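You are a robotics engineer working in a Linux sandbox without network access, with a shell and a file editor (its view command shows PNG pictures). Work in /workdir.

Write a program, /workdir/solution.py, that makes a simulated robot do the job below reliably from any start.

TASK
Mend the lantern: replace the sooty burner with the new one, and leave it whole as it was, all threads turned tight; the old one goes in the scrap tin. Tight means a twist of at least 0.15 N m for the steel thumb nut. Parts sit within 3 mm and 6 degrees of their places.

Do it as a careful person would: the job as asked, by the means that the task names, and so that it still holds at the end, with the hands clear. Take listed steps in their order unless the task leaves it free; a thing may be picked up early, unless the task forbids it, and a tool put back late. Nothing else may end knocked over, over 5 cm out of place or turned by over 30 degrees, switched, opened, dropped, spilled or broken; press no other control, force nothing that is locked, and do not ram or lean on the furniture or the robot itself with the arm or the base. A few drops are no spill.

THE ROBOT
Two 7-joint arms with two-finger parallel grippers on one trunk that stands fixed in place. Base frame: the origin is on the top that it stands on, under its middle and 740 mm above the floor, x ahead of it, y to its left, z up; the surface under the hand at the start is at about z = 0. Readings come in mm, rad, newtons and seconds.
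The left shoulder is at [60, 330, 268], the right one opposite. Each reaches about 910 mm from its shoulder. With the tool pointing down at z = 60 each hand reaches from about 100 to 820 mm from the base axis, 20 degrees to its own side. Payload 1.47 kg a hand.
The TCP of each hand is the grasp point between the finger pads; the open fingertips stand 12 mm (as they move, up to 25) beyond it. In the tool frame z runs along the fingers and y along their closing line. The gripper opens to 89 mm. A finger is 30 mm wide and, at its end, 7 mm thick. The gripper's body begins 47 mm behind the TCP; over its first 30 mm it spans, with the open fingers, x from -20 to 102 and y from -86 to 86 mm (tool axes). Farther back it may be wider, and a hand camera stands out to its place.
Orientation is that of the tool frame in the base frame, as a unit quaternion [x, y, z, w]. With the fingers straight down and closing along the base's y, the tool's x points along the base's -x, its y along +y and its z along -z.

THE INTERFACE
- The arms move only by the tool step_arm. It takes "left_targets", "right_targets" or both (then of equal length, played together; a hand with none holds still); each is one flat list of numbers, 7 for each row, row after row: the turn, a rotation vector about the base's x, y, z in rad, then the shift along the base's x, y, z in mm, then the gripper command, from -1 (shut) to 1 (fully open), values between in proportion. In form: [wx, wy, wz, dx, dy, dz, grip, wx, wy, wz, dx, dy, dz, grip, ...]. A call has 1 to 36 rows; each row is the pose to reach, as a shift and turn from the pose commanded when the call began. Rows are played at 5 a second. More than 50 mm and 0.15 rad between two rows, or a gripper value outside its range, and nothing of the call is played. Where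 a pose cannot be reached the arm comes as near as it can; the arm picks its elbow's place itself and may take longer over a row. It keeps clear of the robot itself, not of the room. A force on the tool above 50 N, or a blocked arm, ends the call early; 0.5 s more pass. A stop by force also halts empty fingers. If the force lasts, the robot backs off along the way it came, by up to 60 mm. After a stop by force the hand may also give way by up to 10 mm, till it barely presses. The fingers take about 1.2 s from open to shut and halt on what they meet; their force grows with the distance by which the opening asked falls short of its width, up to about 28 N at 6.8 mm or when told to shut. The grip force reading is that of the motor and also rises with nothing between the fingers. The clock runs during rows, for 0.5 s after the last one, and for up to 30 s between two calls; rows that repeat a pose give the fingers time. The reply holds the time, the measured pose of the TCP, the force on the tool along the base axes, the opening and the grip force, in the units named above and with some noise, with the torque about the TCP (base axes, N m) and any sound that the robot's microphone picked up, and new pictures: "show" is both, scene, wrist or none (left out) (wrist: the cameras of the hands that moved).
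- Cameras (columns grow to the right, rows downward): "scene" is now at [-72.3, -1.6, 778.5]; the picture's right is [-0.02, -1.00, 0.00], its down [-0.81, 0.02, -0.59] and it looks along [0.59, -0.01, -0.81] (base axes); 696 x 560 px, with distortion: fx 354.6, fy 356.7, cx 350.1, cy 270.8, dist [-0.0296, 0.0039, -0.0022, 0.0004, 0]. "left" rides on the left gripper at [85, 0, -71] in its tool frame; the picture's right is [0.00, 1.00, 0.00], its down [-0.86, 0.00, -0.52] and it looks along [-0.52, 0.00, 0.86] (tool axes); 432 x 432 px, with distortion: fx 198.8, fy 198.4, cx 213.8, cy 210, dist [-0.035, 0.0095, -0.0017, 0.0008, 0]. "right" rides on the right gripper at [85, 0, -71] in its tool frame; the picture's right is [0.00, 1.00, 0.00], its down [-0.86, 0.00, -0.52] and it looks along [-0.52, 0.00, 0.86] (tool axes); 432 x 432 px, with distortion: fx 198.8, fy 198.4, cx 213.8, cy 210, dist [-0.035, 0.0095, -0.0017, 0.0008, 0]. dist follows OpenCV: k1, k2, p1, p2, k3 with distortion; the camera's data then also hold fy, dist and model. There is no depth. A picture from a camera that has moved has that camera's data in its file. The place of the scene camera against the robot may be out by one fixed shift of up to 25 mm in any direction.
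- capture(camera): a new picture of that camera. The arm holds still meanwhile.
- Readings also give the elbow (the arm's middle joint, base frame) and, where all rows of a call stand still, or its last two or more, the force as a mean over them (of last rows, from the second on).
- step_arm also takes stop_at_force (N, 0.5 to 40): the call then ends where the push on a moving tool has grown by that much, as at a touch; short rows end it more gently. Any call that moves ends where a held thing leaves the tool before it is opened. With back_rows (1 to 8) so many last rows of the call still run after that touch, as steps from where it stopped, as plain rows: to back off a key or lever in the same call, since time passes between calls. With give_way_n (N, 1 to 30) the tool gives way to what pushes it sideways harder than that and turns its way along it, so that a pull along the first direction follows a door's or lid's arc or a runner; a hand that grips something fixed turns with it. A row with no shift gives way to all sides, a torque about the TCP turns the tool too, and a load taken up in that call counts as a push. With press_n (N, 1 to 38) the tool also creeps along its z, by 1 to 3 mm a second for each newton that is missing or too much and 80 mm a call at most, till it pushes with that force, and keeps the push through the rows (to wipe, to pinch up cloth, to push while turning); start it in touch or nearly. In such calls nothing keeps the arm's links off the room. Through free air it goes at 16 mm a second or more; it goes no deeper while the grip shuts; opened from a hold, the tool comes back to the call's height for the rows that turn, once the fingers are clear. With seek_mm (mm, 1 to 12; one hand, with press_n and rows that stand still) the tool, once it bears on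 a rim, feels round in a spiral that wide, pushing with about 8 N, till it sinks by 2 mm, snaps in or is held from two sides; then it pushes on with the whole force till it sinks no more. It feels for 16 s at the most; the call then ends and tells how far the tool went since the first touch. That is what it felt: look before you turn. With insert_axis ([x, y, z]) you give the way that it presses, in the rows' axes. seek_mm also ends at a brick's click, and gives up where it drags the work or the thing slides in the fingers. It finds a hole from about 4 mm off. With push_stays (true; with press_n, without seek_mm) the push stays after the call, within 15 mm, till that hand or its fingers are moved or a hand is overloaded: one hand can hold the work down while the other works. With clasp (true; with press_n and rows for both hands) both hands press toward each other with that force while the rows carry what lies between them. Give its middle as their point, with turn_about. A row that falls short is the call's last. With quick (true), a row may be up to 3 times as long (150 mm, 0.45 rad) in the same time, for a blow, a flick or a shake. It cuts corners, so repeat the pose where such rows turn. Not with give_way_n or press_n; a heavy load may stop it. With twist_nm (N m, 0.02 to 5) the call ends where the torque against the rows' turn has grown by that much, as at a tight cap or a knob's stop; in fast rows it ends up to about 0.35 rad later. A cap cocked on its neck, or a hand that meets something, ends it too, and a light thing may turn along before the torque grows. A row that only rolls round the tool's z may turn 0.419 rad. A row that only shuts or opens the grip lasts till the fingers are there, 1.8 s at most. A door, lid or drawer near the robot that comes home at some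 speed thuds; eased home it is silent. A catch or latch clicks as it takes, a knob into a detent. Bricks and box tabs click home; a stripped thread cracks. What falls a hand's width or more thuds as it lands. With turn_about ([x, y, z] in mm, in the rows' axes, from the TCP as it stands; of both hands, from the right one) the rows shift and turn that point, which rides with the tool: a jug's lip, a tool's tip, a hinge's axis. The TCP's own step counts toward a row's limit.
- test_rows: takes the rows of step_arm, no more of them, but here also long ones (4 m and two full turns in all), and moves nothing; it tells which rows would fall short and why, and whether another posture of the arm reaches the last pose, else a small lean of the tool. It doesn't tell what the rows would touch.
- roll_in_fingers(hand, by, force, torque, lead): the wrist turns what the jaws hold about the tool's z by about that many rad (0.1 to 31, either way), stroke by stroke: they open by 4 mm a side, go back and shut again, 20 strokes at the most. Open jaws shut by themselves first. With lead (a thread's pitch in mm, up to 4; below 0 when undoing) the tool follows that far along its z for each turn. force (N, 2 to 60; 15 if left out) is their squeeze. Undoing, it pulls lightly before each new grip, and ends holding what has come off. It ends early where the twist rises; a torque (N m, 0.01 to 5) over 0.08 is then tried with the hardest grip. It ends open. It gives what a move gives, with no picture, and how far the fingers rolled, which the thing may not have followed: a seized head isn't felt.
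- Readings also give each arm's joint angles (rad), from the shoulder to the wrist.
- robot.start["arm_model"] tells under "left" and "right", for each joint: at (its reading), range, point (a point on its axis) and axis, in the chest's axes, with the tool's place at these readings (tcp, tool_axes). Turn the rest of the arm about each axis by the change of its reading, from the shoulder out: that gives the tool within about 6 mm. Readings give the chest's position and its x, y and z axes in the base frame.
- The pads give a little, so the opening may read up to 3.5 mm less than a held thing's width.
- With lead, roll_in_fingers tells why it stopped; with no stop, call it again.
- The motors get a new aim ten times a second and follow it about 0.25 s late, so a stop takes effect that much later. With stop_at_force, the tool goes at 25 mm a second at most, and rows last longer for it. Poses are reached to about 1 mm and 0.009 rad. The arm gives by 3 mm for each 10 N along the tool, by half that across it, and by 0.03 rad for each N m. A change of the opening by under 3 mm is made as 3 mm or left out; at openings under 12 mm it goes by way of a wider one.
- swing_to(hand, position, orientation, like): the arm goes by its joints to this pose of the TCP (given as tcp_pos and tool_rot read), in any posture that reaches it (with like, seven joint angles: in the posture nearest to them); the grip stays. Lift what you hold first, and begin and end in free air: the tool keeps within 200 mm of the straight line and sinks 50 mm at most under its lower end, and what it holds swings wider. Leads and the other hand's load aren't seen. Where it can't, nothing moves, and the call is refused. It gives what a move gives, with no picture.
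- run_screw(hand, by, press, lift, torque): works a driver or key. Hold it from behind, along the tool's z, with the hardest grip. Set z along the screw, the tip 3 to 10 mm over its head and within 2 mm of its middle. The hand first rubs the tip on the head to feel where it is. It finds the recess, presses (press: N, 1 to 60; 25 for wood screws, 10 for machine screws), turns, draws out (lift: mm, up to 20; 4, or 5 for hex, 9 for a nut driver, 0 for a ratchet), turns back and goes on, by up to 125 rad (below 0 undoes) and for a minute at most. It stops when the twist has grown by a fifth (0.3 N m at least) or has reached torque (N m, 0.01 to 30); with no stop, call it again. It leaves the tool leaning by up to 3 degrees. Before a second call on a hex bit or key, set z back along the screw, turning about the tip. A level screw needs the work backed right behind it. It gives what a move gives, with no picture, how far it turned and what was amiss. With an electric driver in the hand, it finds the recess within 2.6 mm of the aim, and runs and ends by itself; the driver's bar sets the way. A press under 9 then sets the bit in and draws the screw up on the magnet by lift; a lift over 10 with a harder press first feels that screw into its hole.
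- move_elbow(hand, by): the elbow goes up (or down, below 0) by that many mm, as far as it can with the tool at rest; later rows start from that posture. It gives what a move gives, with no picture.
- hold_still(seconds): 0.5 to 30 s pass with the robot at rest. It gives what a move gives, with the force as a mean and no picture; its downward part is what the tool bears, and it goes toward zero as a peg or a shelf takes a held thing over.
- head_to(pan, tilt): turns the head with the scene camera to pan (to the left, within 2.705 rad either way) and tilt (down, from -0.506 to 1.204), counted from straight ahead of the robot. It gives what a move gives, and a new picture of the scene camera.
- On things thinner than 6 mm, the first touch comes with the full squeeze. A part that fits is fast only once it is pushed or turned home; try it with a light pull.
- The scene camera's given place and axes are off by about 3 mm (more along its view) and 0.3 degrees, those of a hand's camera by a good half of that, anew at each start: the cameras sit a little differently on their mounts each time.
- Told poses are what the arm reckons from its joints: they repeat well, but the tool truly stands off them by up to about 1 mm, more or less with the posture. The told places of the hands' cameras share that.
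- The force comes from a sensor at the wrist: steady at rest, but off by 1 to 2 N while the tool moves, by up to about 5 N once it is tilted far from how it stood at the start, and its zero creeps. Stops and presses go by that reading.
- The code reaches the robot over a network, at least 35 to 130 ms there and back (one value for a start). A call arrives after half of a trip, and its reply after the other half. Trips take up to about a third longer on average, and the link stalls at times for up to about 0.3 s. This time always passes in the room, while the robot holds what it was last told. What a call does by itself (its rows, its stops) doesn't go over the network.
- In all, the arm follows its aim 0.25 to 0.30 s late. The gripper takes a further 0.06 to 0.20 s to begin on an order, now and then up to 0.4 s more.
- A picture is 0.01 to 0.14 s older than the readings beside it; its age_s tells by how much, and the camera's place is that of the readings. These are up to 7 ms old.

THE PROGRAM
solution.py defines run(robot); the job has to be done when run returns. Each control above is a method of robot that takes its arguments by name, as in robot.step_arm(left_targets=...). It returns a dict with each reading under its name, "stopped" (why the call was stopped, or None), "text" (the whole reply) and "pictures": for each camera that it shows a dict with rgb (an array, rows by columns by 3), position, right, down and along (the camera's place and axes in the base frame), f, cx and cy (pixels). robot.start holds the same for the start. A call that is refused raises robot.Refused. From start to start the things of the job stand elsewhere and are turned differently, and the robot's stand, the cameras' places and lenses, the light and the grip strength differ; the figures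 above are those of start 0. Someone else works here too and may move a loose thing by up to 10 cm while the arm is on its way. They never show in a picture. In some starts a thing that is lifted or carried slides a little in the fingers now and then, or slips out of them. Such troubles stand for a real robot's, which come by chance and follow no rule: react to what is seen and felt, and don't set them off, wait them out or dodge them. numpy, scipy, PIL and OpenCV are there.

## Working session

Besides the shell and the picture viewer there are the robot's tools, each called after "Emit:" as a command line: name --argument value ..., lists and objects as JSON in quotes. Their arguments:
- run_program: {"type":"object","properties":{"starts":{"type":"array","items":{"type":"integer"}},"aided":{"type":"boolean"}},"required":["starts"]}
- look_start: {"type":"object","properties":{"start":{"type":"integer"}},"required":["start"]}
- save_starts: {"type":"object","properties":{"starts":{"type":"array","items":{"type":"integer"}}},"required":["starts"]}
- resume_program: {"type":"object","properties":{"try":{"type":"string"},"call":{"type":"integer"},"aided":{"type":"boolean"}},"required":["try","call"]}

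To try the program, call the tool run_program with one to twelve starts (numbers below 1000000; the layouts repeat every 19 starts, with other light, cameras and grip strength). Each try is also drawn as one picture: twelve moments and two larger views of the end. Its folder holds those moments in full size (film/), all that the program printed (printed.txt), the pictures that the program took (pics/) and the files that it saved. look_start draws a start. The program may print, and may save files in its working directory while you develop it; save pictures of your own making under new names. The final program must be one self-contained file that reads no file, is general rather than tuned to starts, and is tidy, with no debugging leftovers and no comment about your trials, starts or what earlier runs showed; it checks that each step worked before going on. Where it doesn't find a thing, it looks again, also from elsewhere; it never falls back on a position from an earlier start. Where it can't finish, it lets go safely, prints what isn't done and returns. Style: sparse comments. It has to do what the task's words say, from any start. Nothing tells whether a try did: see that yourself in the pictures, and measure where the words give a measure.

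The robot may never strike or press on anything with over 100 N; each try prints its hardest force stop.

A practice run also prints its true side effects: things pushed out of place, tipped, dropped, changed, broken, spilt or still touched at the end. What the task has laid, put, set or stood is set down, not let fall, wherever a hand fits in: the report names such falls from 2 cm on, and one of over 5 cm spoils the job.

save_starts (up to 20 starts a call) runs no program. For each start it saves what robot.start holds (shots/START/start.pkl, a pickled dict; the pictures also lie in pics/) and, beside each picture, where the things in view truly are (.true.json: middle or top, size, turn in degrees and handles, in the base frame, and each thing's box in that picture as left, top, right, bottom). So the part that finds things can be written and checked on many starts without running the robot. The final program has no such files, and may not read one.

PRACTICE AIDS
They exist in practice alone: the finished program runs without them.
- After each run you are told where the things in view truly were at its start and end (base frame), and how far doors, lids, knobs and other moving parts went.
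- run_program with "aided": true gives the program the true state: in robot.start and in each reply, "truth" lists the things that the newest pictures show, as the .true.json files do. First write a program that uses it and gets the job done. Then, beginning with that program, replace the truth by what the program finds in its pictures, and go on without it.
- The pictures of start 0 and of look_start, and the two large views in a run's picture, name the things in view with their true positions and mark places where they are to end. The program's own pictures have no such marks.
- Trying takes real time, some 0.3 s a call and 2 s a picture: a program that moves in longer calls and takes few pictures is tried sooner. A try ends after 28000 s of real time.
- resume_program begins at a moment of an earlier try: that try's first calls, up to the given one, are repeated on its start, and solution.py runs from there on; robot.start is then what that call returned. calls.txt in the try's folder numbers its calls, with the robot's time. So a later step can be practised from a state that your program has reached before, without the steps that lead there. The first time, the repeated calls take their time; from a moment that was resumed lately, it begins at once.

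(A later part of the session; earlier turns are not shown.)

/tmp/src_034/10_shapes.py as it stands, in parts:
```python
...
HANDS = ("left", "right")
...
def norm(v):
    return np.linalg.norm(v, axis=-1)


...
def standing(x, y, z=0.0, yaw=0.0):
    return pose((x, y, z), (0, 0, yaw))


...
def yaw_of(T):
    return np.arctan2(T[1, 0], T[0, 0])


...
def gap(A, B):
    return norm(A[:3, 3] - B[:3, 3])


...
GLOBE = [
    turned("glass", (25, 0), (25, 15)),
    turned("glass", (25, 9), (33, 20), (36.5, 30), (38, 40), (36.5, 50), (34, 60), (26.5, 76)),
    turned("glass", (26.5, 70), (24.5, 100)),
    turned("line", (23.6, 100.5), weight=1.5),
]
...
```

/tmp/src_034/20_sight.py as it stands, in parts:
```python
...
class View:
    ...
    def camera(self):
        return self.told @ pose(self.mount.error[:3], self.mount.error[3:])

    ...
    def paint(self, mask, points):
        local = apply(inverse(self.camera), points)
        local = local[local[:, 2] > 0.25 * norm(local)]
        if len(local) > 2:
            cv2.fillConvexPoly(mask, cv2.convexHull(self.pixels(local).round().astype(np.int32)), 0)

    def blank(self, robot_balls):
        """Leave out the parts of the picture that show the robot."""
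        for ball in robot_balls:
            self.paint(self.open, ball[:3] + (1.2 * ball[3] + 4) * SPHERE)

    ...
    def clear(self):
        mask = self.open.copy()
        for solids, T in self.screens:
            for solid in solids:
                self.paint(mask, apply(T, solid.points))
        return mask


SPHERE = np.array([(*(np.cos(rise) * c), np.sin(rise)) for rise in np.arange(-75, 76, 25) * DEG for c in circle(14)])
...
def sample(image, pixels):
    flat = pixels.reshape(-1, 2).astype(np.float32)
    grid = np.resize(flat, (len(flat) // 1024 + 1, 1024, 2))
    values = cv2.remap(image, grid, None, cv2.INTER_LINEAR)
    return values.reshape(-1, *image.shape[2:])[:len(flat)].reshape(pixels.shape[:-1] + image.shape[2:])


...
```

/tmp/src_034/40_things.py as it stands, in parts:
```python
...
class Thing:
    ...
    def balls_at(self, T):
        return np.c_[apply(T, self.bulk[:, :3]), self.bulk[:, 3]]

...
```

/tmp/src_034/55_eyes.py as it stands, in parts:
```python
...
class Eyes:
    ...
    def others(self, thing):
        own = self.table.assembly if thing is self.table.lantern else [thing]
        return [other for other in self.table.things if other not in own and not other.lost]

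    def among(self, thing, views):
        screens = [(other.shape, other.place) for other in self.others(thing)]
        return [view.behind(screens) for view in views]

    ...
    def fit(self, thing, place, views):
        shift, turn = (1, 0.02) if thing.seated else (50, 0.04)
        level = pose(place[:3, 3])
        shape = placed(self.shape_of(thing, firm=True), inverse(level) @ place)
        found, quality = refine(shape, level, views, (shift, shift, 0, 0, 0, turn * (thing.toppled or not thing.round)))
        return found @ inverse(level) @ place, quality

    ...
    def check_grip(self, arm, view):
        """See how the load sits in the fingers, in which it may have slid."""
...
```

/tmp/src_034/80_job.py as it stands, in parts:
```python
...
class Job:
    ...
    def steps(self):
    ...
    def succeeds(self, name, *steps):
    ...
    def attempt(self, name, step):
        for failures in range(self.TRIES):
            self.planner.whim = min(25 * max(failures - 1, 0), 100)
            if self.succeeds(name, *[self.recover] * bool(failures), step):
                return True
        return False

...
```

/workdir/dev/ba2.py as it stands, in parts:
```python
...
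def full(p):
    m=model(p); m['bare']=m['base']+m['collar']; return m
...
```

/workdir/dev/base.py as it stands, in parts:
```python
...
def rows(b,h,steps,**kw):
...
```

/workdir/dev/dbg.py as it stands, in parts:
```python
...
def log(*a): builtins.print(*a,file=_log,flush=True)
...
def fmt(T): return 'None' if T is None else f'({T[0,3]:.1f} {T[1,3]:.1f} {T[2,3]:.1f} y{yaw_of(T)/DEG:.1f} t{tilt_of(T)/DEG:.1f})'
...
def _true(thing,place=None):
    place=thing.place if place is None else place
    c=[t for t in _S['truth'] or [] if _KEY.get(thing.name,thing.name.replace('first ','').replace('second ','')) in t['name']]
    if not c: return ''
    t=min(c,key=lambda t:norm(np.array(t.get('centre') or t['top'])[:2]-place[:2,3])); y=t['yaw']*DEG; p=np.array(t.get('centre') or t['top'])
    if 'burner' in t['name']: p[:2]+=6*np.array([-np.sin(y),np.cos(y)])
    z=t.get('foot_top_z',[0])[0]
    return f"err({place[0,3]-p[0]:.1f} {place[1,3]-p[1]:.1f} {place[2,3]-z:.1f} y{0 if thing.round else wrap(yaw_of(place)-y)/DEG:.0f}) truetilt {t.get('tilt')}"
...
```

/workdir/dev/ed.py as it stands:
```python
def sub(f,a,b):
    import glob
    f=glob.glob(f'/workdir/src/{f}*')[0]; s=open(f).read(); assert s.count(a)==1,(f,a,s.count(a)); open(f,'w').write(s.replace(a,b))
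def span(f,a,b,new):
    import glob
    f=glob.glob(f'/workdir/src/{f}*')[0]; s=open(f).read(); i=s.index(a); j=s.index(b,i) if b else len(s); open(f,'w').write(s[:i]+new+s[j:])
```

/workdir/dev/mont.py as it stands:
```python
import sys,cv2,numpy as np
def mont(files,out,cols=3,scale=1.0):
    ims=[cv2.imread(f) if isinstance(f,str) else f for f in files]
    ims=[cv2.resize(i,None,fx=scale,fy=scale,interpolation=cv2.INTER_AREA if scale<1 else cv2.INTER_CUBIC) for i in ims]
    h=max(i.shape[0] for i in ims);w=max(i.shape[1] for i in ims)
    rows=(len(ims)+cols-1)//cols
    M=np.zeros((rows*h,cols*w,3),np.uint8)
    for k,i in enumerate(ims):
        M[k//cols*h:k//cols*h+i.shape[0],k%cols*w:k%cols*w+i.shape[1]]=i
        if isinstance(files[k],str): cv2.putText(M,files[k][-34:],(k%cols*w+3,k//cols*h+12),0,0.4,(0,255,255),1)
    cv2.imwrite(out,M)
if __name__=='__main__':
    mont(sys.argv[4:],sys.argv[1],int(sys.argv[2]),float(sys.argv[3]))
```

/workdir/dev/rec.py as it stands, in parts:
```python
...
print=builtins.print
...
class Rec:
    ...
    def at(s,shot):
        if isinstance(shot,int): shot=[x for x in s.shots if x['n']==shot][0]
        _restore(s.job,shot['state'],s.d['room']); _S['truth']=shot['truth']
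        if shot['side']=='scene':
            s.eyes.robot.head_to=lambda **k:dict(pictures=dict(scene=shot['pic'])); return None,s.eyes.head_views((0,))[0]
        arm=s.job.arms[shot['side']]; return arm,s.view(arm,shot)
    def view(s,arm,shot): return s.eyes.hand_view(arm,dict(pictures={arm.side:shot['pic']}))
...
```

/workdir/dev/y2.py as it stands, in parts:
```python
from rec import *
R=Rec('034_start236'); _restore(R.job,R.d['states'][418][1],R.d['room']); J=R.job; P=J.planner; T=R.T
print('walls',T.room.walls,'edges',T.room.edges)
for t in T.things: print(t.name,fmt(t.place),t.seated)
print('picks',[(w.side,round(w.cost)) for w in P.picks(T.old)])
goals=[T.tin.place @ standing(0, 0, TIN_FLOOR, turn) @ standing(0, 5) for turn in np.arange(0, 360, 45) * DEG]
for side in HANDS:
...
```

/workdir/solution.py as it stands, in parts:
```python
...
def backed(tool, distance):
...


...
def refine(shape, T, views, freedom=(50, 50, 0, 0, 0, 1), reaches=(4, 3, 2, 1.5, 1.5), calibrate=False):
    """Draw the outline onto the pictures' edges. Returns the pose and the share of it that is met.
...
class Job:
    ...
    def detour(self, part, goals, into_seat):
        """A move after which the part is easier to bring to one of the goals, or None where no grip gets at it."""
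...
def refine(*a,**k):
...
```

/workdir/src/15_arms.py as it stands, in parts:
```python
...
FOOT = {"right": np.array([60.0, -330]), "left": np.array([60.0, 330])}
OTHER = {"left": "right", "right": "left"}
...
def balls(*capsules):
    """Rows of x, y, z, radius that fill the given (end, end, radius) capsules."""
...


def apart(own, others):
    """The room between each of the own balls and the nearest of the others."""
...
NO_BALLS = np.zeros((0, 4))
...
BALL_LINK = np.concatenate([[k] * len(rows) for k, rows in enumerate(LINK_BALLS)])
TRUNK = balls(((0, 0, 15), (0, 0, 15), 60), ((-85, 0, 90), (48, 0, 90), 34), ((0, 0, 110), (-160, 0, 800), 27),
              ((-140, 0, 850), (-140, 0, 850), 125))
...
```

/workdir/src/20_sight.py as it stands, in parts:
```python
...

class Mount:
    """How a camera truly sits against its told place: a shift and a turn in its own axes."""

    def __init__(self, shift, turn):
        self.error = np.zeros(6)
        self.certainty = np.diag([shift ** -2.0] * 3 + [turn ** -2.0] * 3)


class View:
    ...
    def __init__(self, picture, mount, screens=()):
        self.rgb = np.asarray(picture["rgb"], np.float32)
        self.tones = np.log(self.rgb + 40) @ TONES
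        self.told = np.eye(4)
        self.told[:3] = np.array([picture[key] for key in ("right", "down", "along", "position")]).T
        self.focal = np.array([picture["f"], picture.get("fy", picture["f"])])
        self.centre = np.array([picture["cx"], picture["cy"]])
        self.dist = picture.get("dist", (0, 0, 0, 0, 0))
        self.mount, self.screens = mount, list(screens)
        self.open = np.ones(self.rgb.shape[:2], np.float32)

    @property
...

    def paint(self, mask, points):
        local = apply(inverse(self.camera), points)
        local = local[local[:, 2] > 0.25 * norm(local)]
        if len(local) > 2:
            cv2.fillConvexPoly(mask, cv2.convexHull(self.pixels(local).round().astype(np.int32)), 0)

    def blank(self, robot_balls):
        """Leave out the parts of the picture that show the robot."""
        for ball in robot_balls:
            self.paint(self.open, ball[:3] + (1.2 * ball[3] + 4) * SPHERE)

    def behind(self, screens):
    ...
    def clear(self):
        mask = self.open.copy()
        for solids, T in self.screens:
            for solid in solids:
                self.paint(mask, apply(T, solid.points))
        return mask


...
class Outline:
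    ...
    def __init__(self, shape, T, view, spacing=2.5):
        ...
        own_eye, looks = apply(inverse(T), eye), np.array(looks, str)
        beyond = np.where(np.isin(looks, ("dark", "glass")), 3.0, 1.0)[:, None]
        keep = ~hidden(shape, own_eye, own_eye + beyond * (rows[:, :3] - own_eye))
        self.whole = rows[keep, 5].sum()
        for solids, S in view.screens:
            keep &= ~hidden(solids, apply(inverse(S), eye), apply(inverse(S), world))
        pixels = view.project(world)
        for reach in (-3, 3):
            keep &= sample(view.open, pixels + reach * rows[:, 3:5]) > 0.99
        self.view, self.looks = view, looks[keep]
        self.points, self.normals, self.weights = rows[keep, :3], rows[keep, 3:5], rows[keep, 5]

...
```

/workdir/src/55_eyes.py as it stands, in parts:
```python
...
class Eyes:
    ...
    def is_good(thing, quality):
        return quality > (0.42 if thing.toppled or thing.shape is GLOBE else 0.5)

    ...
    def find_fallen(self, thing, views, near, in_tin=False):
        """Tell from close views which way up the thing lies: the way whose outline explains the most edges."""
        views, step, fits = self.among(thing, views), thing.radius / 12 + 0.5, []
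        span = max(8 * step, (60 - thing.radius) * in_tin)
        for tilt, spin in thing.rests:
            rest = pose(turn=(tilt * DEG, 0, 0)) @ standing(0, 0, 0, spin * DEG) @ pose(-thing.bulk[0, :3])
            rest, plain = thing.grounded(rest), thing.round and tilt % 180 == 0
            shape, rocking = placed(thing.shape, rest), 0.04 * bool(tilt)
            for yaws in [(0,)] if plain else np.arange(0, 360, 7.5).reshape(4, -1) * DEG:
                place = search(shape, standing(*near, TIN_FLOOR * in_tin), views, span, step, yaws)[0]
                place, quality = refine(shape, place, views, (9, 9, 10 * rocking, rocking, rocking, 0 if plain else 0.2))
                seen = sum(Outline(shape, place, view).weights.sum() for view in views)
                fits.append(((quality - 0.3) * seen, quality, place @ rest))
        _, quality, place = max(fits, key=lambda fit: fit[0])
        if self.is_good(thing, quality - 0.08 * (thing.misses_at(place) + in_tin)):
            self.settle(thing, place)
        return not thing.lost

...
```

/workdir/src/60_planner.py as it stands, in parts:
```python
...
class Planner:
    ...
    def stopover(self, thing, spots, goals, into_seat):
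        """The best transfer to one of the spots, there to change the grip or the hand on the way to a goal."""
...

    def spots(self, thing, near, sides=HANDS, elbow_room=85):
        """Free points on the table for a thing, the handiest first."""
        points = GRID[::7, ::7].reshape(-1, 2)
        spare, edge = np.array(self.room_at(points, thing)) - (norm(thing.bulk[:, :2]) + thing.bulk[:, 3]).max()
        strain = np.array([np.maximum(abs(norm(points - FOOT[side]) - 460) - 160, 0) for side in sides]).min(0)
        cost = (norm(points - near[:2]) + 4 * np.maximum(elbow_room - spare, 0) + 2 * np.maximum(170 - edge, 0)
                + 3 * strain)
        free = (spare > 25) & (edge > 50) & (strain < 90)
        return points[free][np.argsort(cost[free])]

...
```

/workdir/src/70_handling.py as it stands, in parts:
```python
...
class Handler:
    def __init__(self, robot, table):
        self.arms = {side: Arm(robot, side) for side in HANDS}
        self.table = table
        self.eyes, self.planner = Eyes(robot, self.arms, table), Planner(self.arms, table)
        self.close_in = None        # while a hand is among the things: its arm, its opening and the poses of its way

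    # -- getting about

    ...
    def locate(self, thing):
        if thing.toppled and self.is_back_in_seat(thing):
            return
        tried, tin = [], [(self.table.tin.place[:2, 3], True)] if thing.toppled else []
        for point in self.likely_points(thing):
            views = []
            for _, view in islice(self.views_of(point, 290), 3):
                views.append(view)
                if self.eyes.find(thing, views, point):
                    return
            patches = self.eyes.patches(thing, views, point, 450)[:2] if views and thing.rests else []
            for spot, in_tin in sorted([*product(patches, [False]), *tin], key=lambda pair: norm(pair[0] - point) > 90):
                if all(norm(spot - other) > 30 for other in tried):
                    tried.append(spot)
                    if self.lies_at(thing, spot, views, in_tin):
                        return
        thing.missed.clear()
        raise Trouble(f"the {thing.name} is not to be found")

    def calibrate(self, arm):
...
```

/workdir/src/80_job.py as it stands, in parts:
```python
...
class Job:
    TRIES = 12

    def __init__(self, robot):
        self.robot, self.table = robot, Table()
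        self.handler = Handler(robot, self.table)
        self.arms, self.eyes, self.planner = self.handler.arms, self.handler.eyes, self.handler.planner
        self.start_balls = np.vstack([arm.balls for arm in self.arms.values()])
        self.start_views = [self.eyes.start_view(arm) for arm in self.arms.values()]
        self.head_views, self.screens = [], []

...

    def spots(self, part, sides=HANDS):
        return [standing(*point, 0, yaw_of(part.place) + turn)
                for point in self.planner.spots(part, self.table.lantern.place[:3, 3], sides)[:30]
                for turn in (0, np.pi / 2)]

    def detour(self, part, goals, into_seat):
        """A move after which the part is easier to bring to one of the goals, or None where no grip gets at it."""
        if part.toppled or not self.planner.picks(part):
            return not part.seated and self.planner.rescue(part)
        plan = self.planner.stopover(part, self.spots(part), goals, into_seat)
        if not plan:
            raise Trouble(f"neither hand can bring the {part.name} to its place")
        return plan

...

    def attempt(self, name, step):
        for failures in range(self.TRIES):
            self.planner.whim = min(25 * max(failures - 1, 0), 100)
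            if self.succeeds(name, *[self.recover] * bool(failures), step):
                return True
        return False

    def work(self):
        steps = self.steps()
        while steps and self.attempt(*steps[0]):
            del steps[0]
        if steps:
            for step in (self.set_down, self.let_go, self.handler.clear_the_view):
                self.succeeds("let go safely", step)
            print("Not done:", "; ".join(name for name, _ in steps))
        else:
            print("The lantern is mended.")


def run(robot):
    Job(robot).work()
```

```bash
cd /workdir/dev && sed -i "1s/.*/exec(open('\/workdir\/dev\/rec.py').read())/" y2.py && python y2.py
```

```text
walls [[  1.   0. 685.]
 [  0.   1. 975.]
 [ -1.   0. 230.]] edges [[  1.   0. 685.]
 [  0.   1. 975.]
 [ -1.   0. 230.]
 [ -0.  -1. 450.]]
lantern (91.5 652.9 0.0 y-117.9 t0.0) False
scrap tin (33.7 142.5 -0.0 y33.4 t0.0) False
first thumb nut (-40.6 754.8 -0.0 y-112.0 t0.0) False
second thumb nut (275.0 650.1 0.0 y-110.1 t0.0) False
hood (239.3 790.5 0.0 y-118.8 t0.0) False
globe (274.3 509.4 -0.0 y-117.9 t0.0) False
sooty burner (91.5 652.9 36.0 y-117.9 t0.0) True
new burner (223.1 229.0 0.0 y-173.0 t0.0) False
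picks [('left', 88), ('left', 66), ('left', 64), ('left', 68)]
left (30.9 146.7 4.0 y33.4 t0.0) {}
left (28.8 143.5 4.0 y78.4 t0.0) {}
left (29.5 139.8 4.0 y123.4 t0.0) {}
left (32.7 137.6 4.0 y168.4 t0.0) {}
left (36.4 138.4 4.0 y-146.6 t0.0) {}
left (38.6 141.5 4.0 y-101.6 t0.0) {}
left (37.9 145.3 4.0 y-56.6 t0.0) {}
left (34.7 147.4 4.0 y-11.6 t0.0) {}
right (30.9 146.7 4.0 y33.4 t0.0) {33: 64, 51: 66, 69: 84, 87: 86, 105: 71, 123: 63, 141: 64, 159: 65, 177: 65, -165: 66, -147: 66, -129: 76, -111: 99, -75: 106, -57: 70, -39: 67, -21: 66, -3: 66, 15: 65}
right (28.8 143.5 4.0 y78.4 t0.0) {78: 83, 96: 75, 114: 65, 132: 66, 150: 67, 168: 67, -174: 68, -156: 68, -138: 69, -120: 88, -66: 92, -48: 70, -30: 69, -12: 68, 6: 68, 24: 67, 42: 66, 60: 73}
right (29.5 139.8 4.0 y123.4 t0.0) {123: 67, 141: 67, 159: 68, 177: 68, -165: 69, -147: 70, -129: 81, -75: 109, -57: 73, -39: 70, -21: 70, -3: 69, 15: 68, 33: 68, 51: 67, 69: 75, 87: 77, 105: 66}
right (32.7 137.6 4.0 y168.4 t0.0) {168: 67, -174: 68, -156: 68, -138: 71, -120: 92, -66: 93, -48: 69, -30: 69, -12: 68, 6: 67, 24: 67, 42: 66, 60: 65, 78: 76, 96: 70, 114: 65, 132: 66, 150: 66}
right (36.4 138.4 4.0 y-146.6 t0.0) {-147: 66, -129: 83, -75: 108, -57: 70, -39: 66, -21: 66, -3: 65, 15: 65, 33: 64, 51: 63, 69: 73, 87: 77, 105: 64, 123: 63, 141: 64, 159: 64, 177: 65, -165: 65}
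right (38.6 141.5 4.0 y-101.6 t0.0) {-66: 88, -48: 64, -30: 64, -12: 63, 6: 63, 24: 62, 42: 61, 60: 68, 78: 81, 96: 77, 114: 60, 132: 61, 150: 62, 168: 62, -174: 63, -156: 63, -138: 69, -120: 89}
right (37.9 145.3 4.0 y-56.6 t0.0) {-57: 67, -39: 63, -21: 63, -3: 62, 15: 61, 33: 61, 51: 62, 69: 82, 87: 86, 105: 73, 123: 60, 141: 60, 159: 61, 177: 62, -165: 62, -147: 63, -129: 78, -111: 101, -75: 105}
right (34.7 147.4 4.0 y-11.6 t0.0) {-12: 64, 6: 63, 24: 62, 42: 62, 60: 77, 78: 89, 96: 83, 114: 63, 132: 61, 150: 62, 168: 62, -174: 63, -156: 64, -138: 65, -120: 85, -102: 109, -66: 88, -48: 65, -30: 64}
[[380.0, 755.0], [-75.0, 615.0], [65.0, 825.0], [-110.0, 615.0], [100.0, 825.0], [-110.0, 580.0], [-75.0, 580.0], [65.0, 860.0], [415.0, 790.0], [-75.0, 650.0], [-40.0, 615.0], [65.0, 790.0], [100.0, 790.0], [100.0, 860.0], [135.0, 790.0], [345.0, 720.0], [415.0, 755.0], [380.0, 720.0], [-75.0, 545.0], [-110.0, 650.0], [380.0, 790.0], [-40.0, 580.0], [345.0, 755.0], [30.0, 860.0], [30.0, 825.0], [-110.0, 545.0], [415.0, 825.0], [450.0, 790.0], [-40.0, 545.0], [135.0, 825.0]]
```

```bash
cd /workdir && cat dev/ed.py && cat > dev/e30.py <<'EOF'
from ed import *
sub('60','''    def spots(self, thing, near, sides=HANDS, elbow_room=85):
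        """Free points on the table for a thing, the handiest first."""''','''    def spots(self, thing, near, sides=HANDS, elbow_room=85, shared=False):
        """Free points on the table for a thing, the handiest first. Shared ones are in reach of both hands."""''')
sub('60','''        strain = np.array([np.maximum(abs(norm(points - FOOT[side]) - 460) - 160, 0) for side in sides]).min(0)
''','''        strains = np.array([np.maximum(abs(norm(points - FOOT[side]) - 460) - 160, 0) for side in sides])
        strain = strains.max(0) if shared else strains.min(0)
''')
sub('80','''    def spots(self, part, sides=HANDS):
        return [standing(*point, 0, yaw_of(part.place) + turn)
                for point in self.planner.spots(part, self.table.lantern.place[:3, 3], sides)[:30]''','''    def spots(self, part, sides=HANDS, shared=False):
        return [standing(*point, 0, yaw_of(part.place) + turn)
                for point in self.planner.spots(part, self.table.lantern.place[:3, 3], sides, shared=shared)[:30]''')
sub('80','''self.planner.stopover(part, self.spots(part), goals, into_seat)''','''self.planner.stopover(part, self.spots(part) + self.spots(part, shared=True), goals, into_seat)''')
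sub('55','''thing.toppled or thing.shape is GLOBE else 0.5)''','''thing.toppled or thing.colour in ("glass", "soot") else 0.5)''')
sub('55','''                fits.append(((quality - 0.3) * seen, quality, place @ rest))
        _, quality, place = max(fits, key=lambda fit: fit[0])
''','''                quality *= apart(thing.balls_at(place @ rest), taken).min() > -0.8 * thing.radius
                fits.append(((quality - 0.3) * seen, quality, place @ rest))
        _, quality, place = max(fits, key=lambda fit: fit[0])
''')
sub('55','''        span = max(8 * step, (60 - thing.radius) * in_tin)
''','''        span = max(8 * step, (60 - thing.radius) * in_tin)
        taken = np.vstack([NO_BALLS, *[part.balls_at(part.place)[0] for part in self.others(thing) if part.rests]])
''')
sub('70','''[(self.table.tin.place[:2, 3], True)] if thing.toppled else []''','''[(self.table.tin.place[:2, 3], True)] if thing.rests and not self.table.tin.lost else []''')
EOF
cd dev && python e30.py; cd ..
grep -n "nut seated.*q0.0" runs/034_start194/log.txt runs/032_start251/log.txt | cut -c1-150; grep -B2 -m1 "nut seated.*q0.0" runs/034_start194/log.txt | cut -c1-150
```

```text
def sub(f,a,b):
    import glob
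    f=glob.glob(f'/workdir/src/{f}*')[0]; s=open(f).read(); assert s.count(a)==1,(f,a,s.count(a)); open(f,'w').write(s.replace(a,b))
def span(f,a,b,new):
    import glob
    f=glob.glob(f'/workdir/src/{f}*')[0]; s=open(f).read(); i=s.index(a); j=s.index(b,i) if b else len(s); open(f,'w').write(s[:i]+new+s[j:])
runs/034_start194/log.txt:226:  CONFIRM second thumb nut seated (167.4 168.1 161.0 y-87.5 t0.0) q0.00[0.0, 0.0, 0.0] err(-0.6 -0.9 0.0 y0) truetilt 0
runs/032_start251/log.txt:200:  CONFIRM second thumb nut seated (170.3 167.3 161.0 y-88.7 t0.0) q0.00[0.0, 0.0, 0.0] err(0.3 0.3 -0.0 y0) truetilt 0
197 capture {'camera': 'left'}
  CONFIRM lantern  (169.9 116.5 -0.0 y-87.5 t0.0) q0.90[0.4, 0.4, 0.0] err(-0.1 -0.5 -0.0 y1) truetilt 0
  CONFIRM second thumb nut seated (167.4 168.1 161.0 y-87.5 t0.0) q0.00[0.0, 0.0, 0.0] err(-0.6 -0.9 0.0 y0) truetilt 0
```

```bash
cd /workdir/dev && cat > y3.py <<'EOF'
exec(open('/workdir/dev/rec.py').read())
R=Rec('034_start194'); arm,v=R.at(197)
ims=[v.rgb.astype(np.uint8)]
for b in (TRUNK,arm.balls[:sum(BALL_LINK<6)],R.job.arms[OTHER[arm.side]].balls):
    v.open[:]=1; v.blank(b); ims.append((v.rgb*(0.4+0.6*v.open[...,None])).astype(np.uint8))
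cv2.imwrite('/workdir/dev/a.png',np.hstack(ims)[...,::-1])
EOF
python y3.py
```

```text
(no output)
```

View /workdir/dev/a.png

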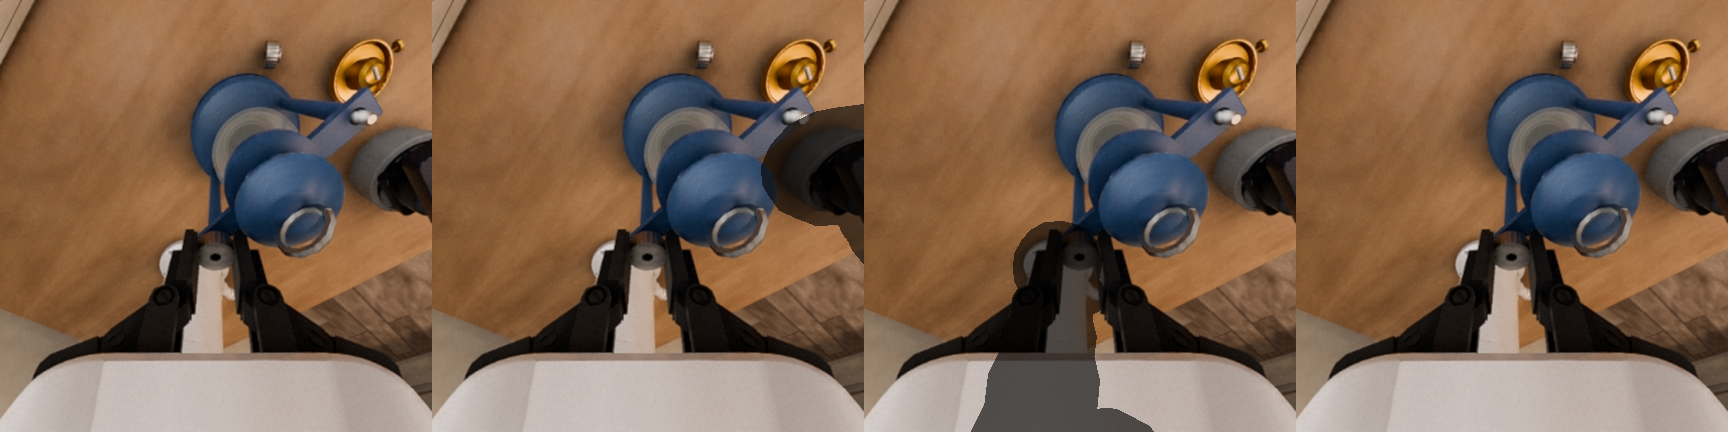

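```bash
cd /workdir/dev && grep -n "\.open\b" ../src/* | cut -c1-140; cat > e31.py <<'EOF'
from ed import *
sub('20','''        self.open = np.ones(self.rgb.shape[:2], np.float32)
''','''        self.range = np.full(self.rgb.shape[:2], FAR, np.float32)       # how far each pixel sees past the robot
''')
sub('20','''    def paint(self, mask, points):''','''    def paint(self, mask, points, value=0.0):''')
sub('20','''.astype(np.int32)), 0)''','''.astype(np.int32)), value)''')
sub('20','''        for ball in robot_balls:
            self.paint(self.open, ball[:3] + (1.2 * ball[3] + 4) * SPHERE)
''','''        distances = norm(robot_balls[:, :3] - self.camera[:3, 3]) - robot_balls[:, 3]
        for k in np.argsort(-distances):
            self.paint(self.range, robot_balls[k, :3] + (1.2 * robot_balls[k, 3] + 4) * SPHERE, float(distances[k]))
''')
sub('20','''        mask = self.open.copy()
''','''        mask = (self.range == FAR).astype(np.float32)
''')
sub('20','''sample(view.open, pixels + reach * rows[:, 3:5]) > 0.99''','''sample(view.range, (pixels + reach * rows[:, 3:5]).round()) > norm(world - eye)''')
sub('20','''class Mount:''','''FAR = 1e4


class Mount:''')
EOF
python e31.py; cat > y3.py <<'EOF'
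exec(open('/workdir/dev/rec.py').read())
for run in ('034_start194','032_start251'):
    R=Rec(run); L=open(f'/workdir/runs/{run}/log.txt').read().split('\n'); ns=[]
    for i,l in enumerate(L):
        if 'q0.00' in l and 'nut' in l:
            while 'capture' not in L[i]: i-=1
            ns.append(int(L[i].split()[0]))
    for n in ns:
        arm,v=R.at(n)
        if arm.load:
            t=arm.load; a=t.place; R.eyes.check_grip(arm,v); print(run,n,'grip',fmt(a),fmt(t.place),_true(t))
        else:
            t=min(R.T.nuts,key=lambda t:gap(t.place,arm.tool)); p,q=R.eyes.fit(t,t.place,R.eyes.among(t,[v])); print(run,n,fmt(t.place),fmt(p),q,_true(t,p))
EOF
python y3.py
```

```text
../src/20_sight.py:25:        self.open = np.ones(self.rgb.shape[:2], np.float32)
../src/20_sight.py:53:            self.paint(self.open, ball[:3] + (1.2 * ball[3] + 4) * SPHERE)
../src/20_sight.py:62:        mask = self.open.copy()
../src/20_sight.py:127:            keep &= sample(view.open, pixels + reach * rows[:, 3:5]) > 0.99
034_start194 197 (168.7 167.8 161.0 y-89.4 t0.0) (167.7 168.3 161.0 y-89.4 t0.0) 0.9508946255882187 err(-0.3 -0.7 0.0 y0) truetilt 0
032_start251 178 (170.0 167.5 161.0 y-89.0 t0.0) (169.8 167.7 161.0 y-89.0 t0.0) 0.9567566600460069 err(-0.2 0.7 -0.0 y0) truetilt 0
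032_start251 444 grip (187.5 166.3 225.8 y-96.9 t0.5) (187.4 167.3 225.8 y-96.9 t0.5) err(-0.6 1.3 -0.2 y0) truetilt 0
032_start251 447 grip (190.0 166.7 172.0 y-99.2 t0.2) (190.2 167.2 172.0 y-99.2 t0.2) err(0.2 1.2 -0.0 y0) truetilt 0
032_start251 451 grip (190.0 166.6 170.5 y-99.2 t0.2) (190.3 166.9 170.5 y-99.2 t0.2) err(0.3 0.9 0.5 y0) truetilt 0
032_start251 455 grip (189.4 165.7 170.7 y-99.7 t0.2) (189.6 166.4 170.7 y-99.7 t0.2) err(0.6 1.4 -0.3 y0) truetilt 0
```

```bash
cd /workdir/dev && cat > e32.py <<'EOF'
from ed import *
span('80','''    def attempt(self, name, step):''','''def run(robot):''','''    def attempt(self, name, step):
        self.handler.vain_searches = 0
        for failures in range(self.TRIES):
            self.planner.whim = min(25 * max(failures - 1, 0), 100)
            if self.succeeds(name, *[self.recover] * bool(failures), step):
                return True
            if self.handler.vain_searches == self.SEARCHES:
                break
        for last_step in (self.set_down, self.let_go, self.handler.clear_the_view):
            self.succeeds("let go safely", last_step)
        return False

    def work(self):
        old, undone, stuck = self.table.old, [], False
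        for name, step in self.steps():
            if stuck or not self.attempt(name, step):
                undone.append(name)
                # Once the sooty burner is out, the lantern can be put together wherever that burner is.
                stuck = stuck or step != self.scrap or old.seated
                old.place = None if old.lost else old.place
        print("Not done: " + "; ".join(undone) if undone else "The lantern is mended.")


''')
sub('80','''    TRIES = 12
''','''    TRIES, SEARCHES = 12, 3
''')
sub('70','''        thing.missed.clear()
''','''        thing.missed.clear()
        self.vain_searches += 1
''')
sub('70','''its opening and the poses of its way
''','''its opening and the poses of its way
        self.vain_searches = 0
''')
EOF
python e32.py; cd ..; cat src/10_shapes.py; cat dev/mk.py; awk 'length>120{print FILENAME":"FNR": "$0}' src/*
```

```text
"""Mend the lantern: take it apart, swap the burner, build it up again and tighten the nuts.

Lengths are in mm and angles in rad. A pose is a 4x4 matrix in the base frame.
"""
from copy import copy
from dataclasses import dataclass, field, replace
from functools import partial
from itertools import islice, product

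import cv2
import numpy as np
from scipy.ndimage import gaussian_filter1d, maximum_filter
from scipy.sparse.csgraph import dijkstra
from scipy.spatial import ConvexHull
from scipy.spatial.distance import cdist
from scipy.spatial.transform import Rotation

DEG = np.pi / 180
UP = np.array([0.0, 0.0, 1.0])
HANDS = ("left", "right")


class Trouble(Exception):
    """A step did not work."""


# ---------------------------------------------------------------- poses

def norm(v):
    return np.linalg.norm(v, axis=-1)


def wrap(angle):
    return (angle + np.pi) % (2 * np.pi) - np.pi


def pose(shift=(0, 0, 0), turn=(0, 0, 0)):
    T = np.eye(4)
    T[:3, :3] = cv2.Rodrigues(np.array(turn, float))[0]
    T[:3, 3] = shift
    return T


def standing(x, y, z=0.0, yaw=0.0):
    return pose((x, y, z), (0, 0, yaw))


def downward(x, y, z, yaw=0.0, lean=0.0):
    """Tool pose with the fingers down and the camera toward yaw; lean tips the fingers that way."""
    return standing(x, y, z, yaw) @ pose(turn=(np.pi, 0, 0)) @ pose(turn=(0, lean, 0))


def raised(T, dz):
    return pose((0, 0, dz)) @ T


def spun(T, angle):
    """T turned about the upright through its own origin."""
    return pose(T[:3, 3], (0, 0, angle)) @ pose(-T[:3, 3]) @ T


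def backed(tool, distance):
    return tool @ pose((0, 0, -distance))


def yaw_of(T):
    return np.arctan2(T[1, 0], T[0, 0])


def tilt_of(T):
    return np.arccos(np.clip(T[2, 2], -1, 1))


def turn_between(A, B):
    return Rotation.from_matrix(B[:3, :3] @ A[:3, :3].T).as_rotvec()


def between(A, B, share):
    T = pose(turn=share * turn_between(A, B)) @ A
    T[:3, 3] = A[:3, 3] + share * (B[:3, 3] - A[:3, 3])
    return T


def gap(A, B):
    return norm(A[:3, 3] - B[:3, 3])


def apply(T, points):
    return np.asarray(points, float) @ T[:3, :3].T + T[:3, 3]


def circle(n):
    angles = np.arange(n) * 2 * np.pi / n
    return np.stack([np.cos(angles), np.sin(angles)], -1)


inverse = np.linalg.inv


# ---------------------------------------------------------------- shapes of the parts

class Solid:
    """A convex piece. `look` says how its outline shows; one that `hides` covers what is behind."""

    def __init__(self, look, points, hides=True, weight=1.0):
        self.look, self.points, self.weight = look, np.asarray(points, float), weight
        self.planes = np.unique(ConvexHull(self.points).equations.round(5), axis=0) if hides else None

    def moved(self, T):
        return Solid(self.look, apply(T, self.points), self.planes is not None, self.weight)

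    def looking(self, look):
        return Solid(look, self.points, self.planes is not None, self.weight)


def turned(look, *profile, **options):
    sides = 48 if max(r for r, _ in profile) > 15 else 20
    points = [(*(r * c), z) for r, z in profile for c in circle(sides)]
    return Solid(look, points, **{"hides": len(profile) > 1, **options})


def block(look, xs, ys, zs, **options):
    return Solid(look, list(product(xs, ys, zs)), **options)


def placed(solids, T):
    return [solid.moved(T) for solid in solids]


POST = 52.0
THREAD = 5.8                # from where a nut rides on the top of its thread down to its seat
WIDE, SHUT = 89.0, 0.0
ON_EDGE = (np.pi / 2, 0, 0)
BASE = [
    turned("blue", (66, 0), (66, 3.7), (63, 24), (59.2, 29.2), (17, 35)),
    turned("brass", (8.5, 28), (8.5, 41.3)).moved(pose((0, -45, 0))),
    *[piece.moved(pose((x, 0, 0))) for x in (POST, -POST) for piece in (
        turned("blue", (5.3, 26), (5.3, 151)),
        turned("edge", (2.85, 151), (2.85, 167), weight=2.0))],
]
COLLAR = [turned("brass", (17.4, 33), (17.4, 45.3)), turned("hole", (13.4, 45.3))]
HOOD = [
    turned("blue", (29.8, 0), (30.4, 12), (19, 18)),
    turned("blue", (19, 12), (19, 36.5)),
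    turned("blue", (25.9, 36.5), (25.9, 37.3), (8, 45)),
    block("blue", (-61.7, 61.7), (-8, 8), (7, 12), weight=1.5),
    turned(None, (10, -2), (12, 0), (10, 2)).moved(pose((0, 0, 56), ON_EDGE)),
]
HOLES = [turned("edge", (3.6, 12), weight=2.0).moved(pose((x, 0, 0))) for x in (POST, -POST)]
NUT = [
    turned("edge", (11.7, 3.6), (12.1, 14.9), weight=0.4),
    turned("edge", (12, 15)),
    turned("edge", (11.4, 3.6)),
    turned("edge", (6.2, 0.2), (6.2, 4), weight=3.0),
    *[turned("hole", (3.2, z), weight=4.0) for z in (0, 15)],
]
BURNER = [
    turned("brass", (11, 0), (11, 9)),
    turned("brass", (28.3, 9.6), (29.3, 21.2), hides=False),
    turned(None, (28, 9.6), (28, 13)),
    turned("edge", (13.9, 14), (13.9, 31), (8, 39), weight=0.3),
    block("pale", (-5.8, 5.8), (-1.3, 1.3), (39, 42)),
    turned("brass", (5.9, 38.3), (5.9, 41.3), weight=2.5).moved(pose((0, 0, 11.8), ON_EDGE)),
]
SOOTY = [Solid(solid.look and "dark", solid.points, weight=solid.weight) for solid in BURNER]
GLOBE = [
    turned("glass", (25, 0), (25, 15)),
    turned("glass", (25, 9), (33, 20), (36.5, 30), (38, 40), (36.5, 50), (34, 60), (26.5, 76)),
    turned("glass", (26.5, 70), (24.5, 100)),
    turned("line", (23.6, 100.5), weight=1.5),
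]
TIN_FLOOR = 4.0
TIN_RIM = [(sx * 49 + 11 * x, sy * 39 + 11 * y) for sx in (-1, 1) for sy in (-1, 1) for x, y in circle(12)]
TIN = [Solid("edge", [(x, y, 28) for x, y in TIN_RIM], hides=False)]
OPEN_FINGERS = [piece for side in (-1, 1) for piece in (
    block("dark", (-14.1, 14), (side * 44.4, side * 47.4), (-25, 9.9)),
    block("dark", (-14, 14.6), (side * 46.4, side * 52.4), (-28, 10.45)),
    block("dark", (-9, 9), (side * 49.4, side * 57.5), (-35, -1.3)),
    block(None, (-20, 20), (side * 41.4, side * 95), (-80, -20)))]


def fingertip(opening):
    """How far the fingers reach beyond the TCP."""
    return np.interp(opening, (0, 24, 50, 70, 89), (25, 25, 22.7, 18.5, 12))


def fingers(opening):
    """The gripper as its own camera sees it, in the tool frame."""
    tip, inner = fingertip(opening) + 1.5, opening / 2 - 1.2
    solids = [block(None, (-30, 31), (-60, 60), (-90, -45))]
    for side in (-1, 1):
        solids += [block(None, (-17, 17), (side * inner, side * (inner + 10)), (tip - 46, tip)),
                   block(None, (-12, 12), (side * inner, side * (inner + 17)), (tip - 46, tip - 8)),
                   block(None, (-19, 19), (side * (inner + 3), side * (inner + 50)), (tip - 90, tip - 34))]
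    return solids
# python dev/mk.py [final] | [run call] [probe.py]
import sys,glob,pickle,zlib,base64
a=sys.argv[1:]; s=''.join(open(f).read() for f in sorted(glob.glob('/workdir/src/*.py')))
if a[:1]!=['final']:
    extra=open(a.pop()).read() if a and a[-1].endswith('.py') else ''
    s+=open('/workdir/dev/dbg.py').read()
    if a:
        r=pickle.load(open(f'/workdir/runs/{a[0]}/rec.pkl','rb')); name,st=r['states'][int(a[1])]
        d=dict(name=name,state=st,room=r['room'],n=int(a[1]),pics={h:{k:v for k,v in r['start']['pictures'][h].items() if k!='rgb'} for h in('left','right')})
        s+=f"import zlib,base64\nRESUME=zlib.decompress(base64.b64decode({base64.b64encode(zlib.compress(pickle.dumps(d)))!r}))\n"
    else: s+="RESUME=None\n"
    s+=extra
open('/workdir/solution.py','w').write(s); compile(s,'s','exec'); print(len(s))
src/55_eyes.py:145:                 place, quality = refine(shape, place, views, (9, 9, 10 * rocking, rocking, rocking, 0 if plain else 0.2))
src/60_planner.py:170:         """Triples of a pick by the waist, a lean for putting down, and the tilt that this takes away; the best first."""
src/60_planner.py:356:         paths = [[backed(start @ grip, 62), *[place @ grip for place in (start, *course, goal)], backed(goal @ grip, 62)]
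```

```bash
cd /workdir/dev && cat > e33.py <<'EOF'
from ed import *
sub('80','vain_searches == self.SEARCHES','vain_searches >= self.SEARCHES')
sub('55','''                place, quality = refine(shape, place, views, (9, 9, 10 * rocking, rocking, rocking, 0 if plain else 0.2))
''','''                place, quality = refine(shape, place, views, (9, 9, 10 * rocking, rocking, rocking, 0.2 * (not plain)))
''')
sub('60','''"""Triples of a pick by the waist, a lean for putting down, and the tilt that this takes away; the best first."""''','''"""Triples of a pick by the waist, a lean for putting down and the tilt taken away by it, the best first."""''')
sub('60','''        paths = [[backed(start @ grip, 62), *[place @ grip for place in (start, *course, goal)], backed(goal @ grip, 62)]
                 for grip in hold.grips if course]''','''        paths = [[backed(start @ grip, 62), *[T @ grip for T in (start, *course, goal)], backed(goal @ grip, 62)]
                 for grip in hold.grips if course]''')
EOF
python e33.py; cat >> y2.py <<'EOF'
t=time.time(); p=J.detour(T.old,goals,False); print(p[0].side,fmt(p[2]),time.time()-t)
EOF
python y2.py | tail -1; (timeout 280 python fake.py 8 15 2>&1 | tail -5) & (timeout 280 python fake.py 4 11 2>&1 | tail -5); wait; cd ..; python dev/mk.py final; python -m pyflakes solution.py 2>&1 | head; python dev/mk.py
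```

```text
left (240.0 55.0 0.0 y-27.9 t0.0) 13.345959186553955
8 lan:r fir:r sec:r hoo:r glo:r soo:r new:r glo:r hoo:r fir:r sec:r lan:r The lantern is mended.
    calls 455 swings 58 pics 47 t 760 cpu 44 [ 9. 17. -1.]
15 fir:r sec:l hoo:r glo:r soo:r new:r glo:r hoo:r fir:r sec:l The lantern is mended.
    calls 428 swings 58 pics 46 t 712 cpu 19 [ -2.   4. -12.]
4 lan:r fir:l sec:l hoo:l glo:l soo:l new:l glo:l hoo:l fir:l sec:l lan:l The lantern is mended.
    calls 456 swings 60 pics 47 t 755 cpu 36 [-8.  4.  0.]
11 lan:r fir:r sec:r hoo:r glo:r soo:r new:r glo:r hoo:r fir:r sec:r lan:r The lantern is mended.
    calls 476 swings 79 pics 47 t 794 cpu 58 [-19.   3.   5.]
102985
python3.13: No module named pyflakes
109436
```

```bash
cd /workdir && python dev/mk.py && cp -r src /tmp/src_035
```

```text
109436
```

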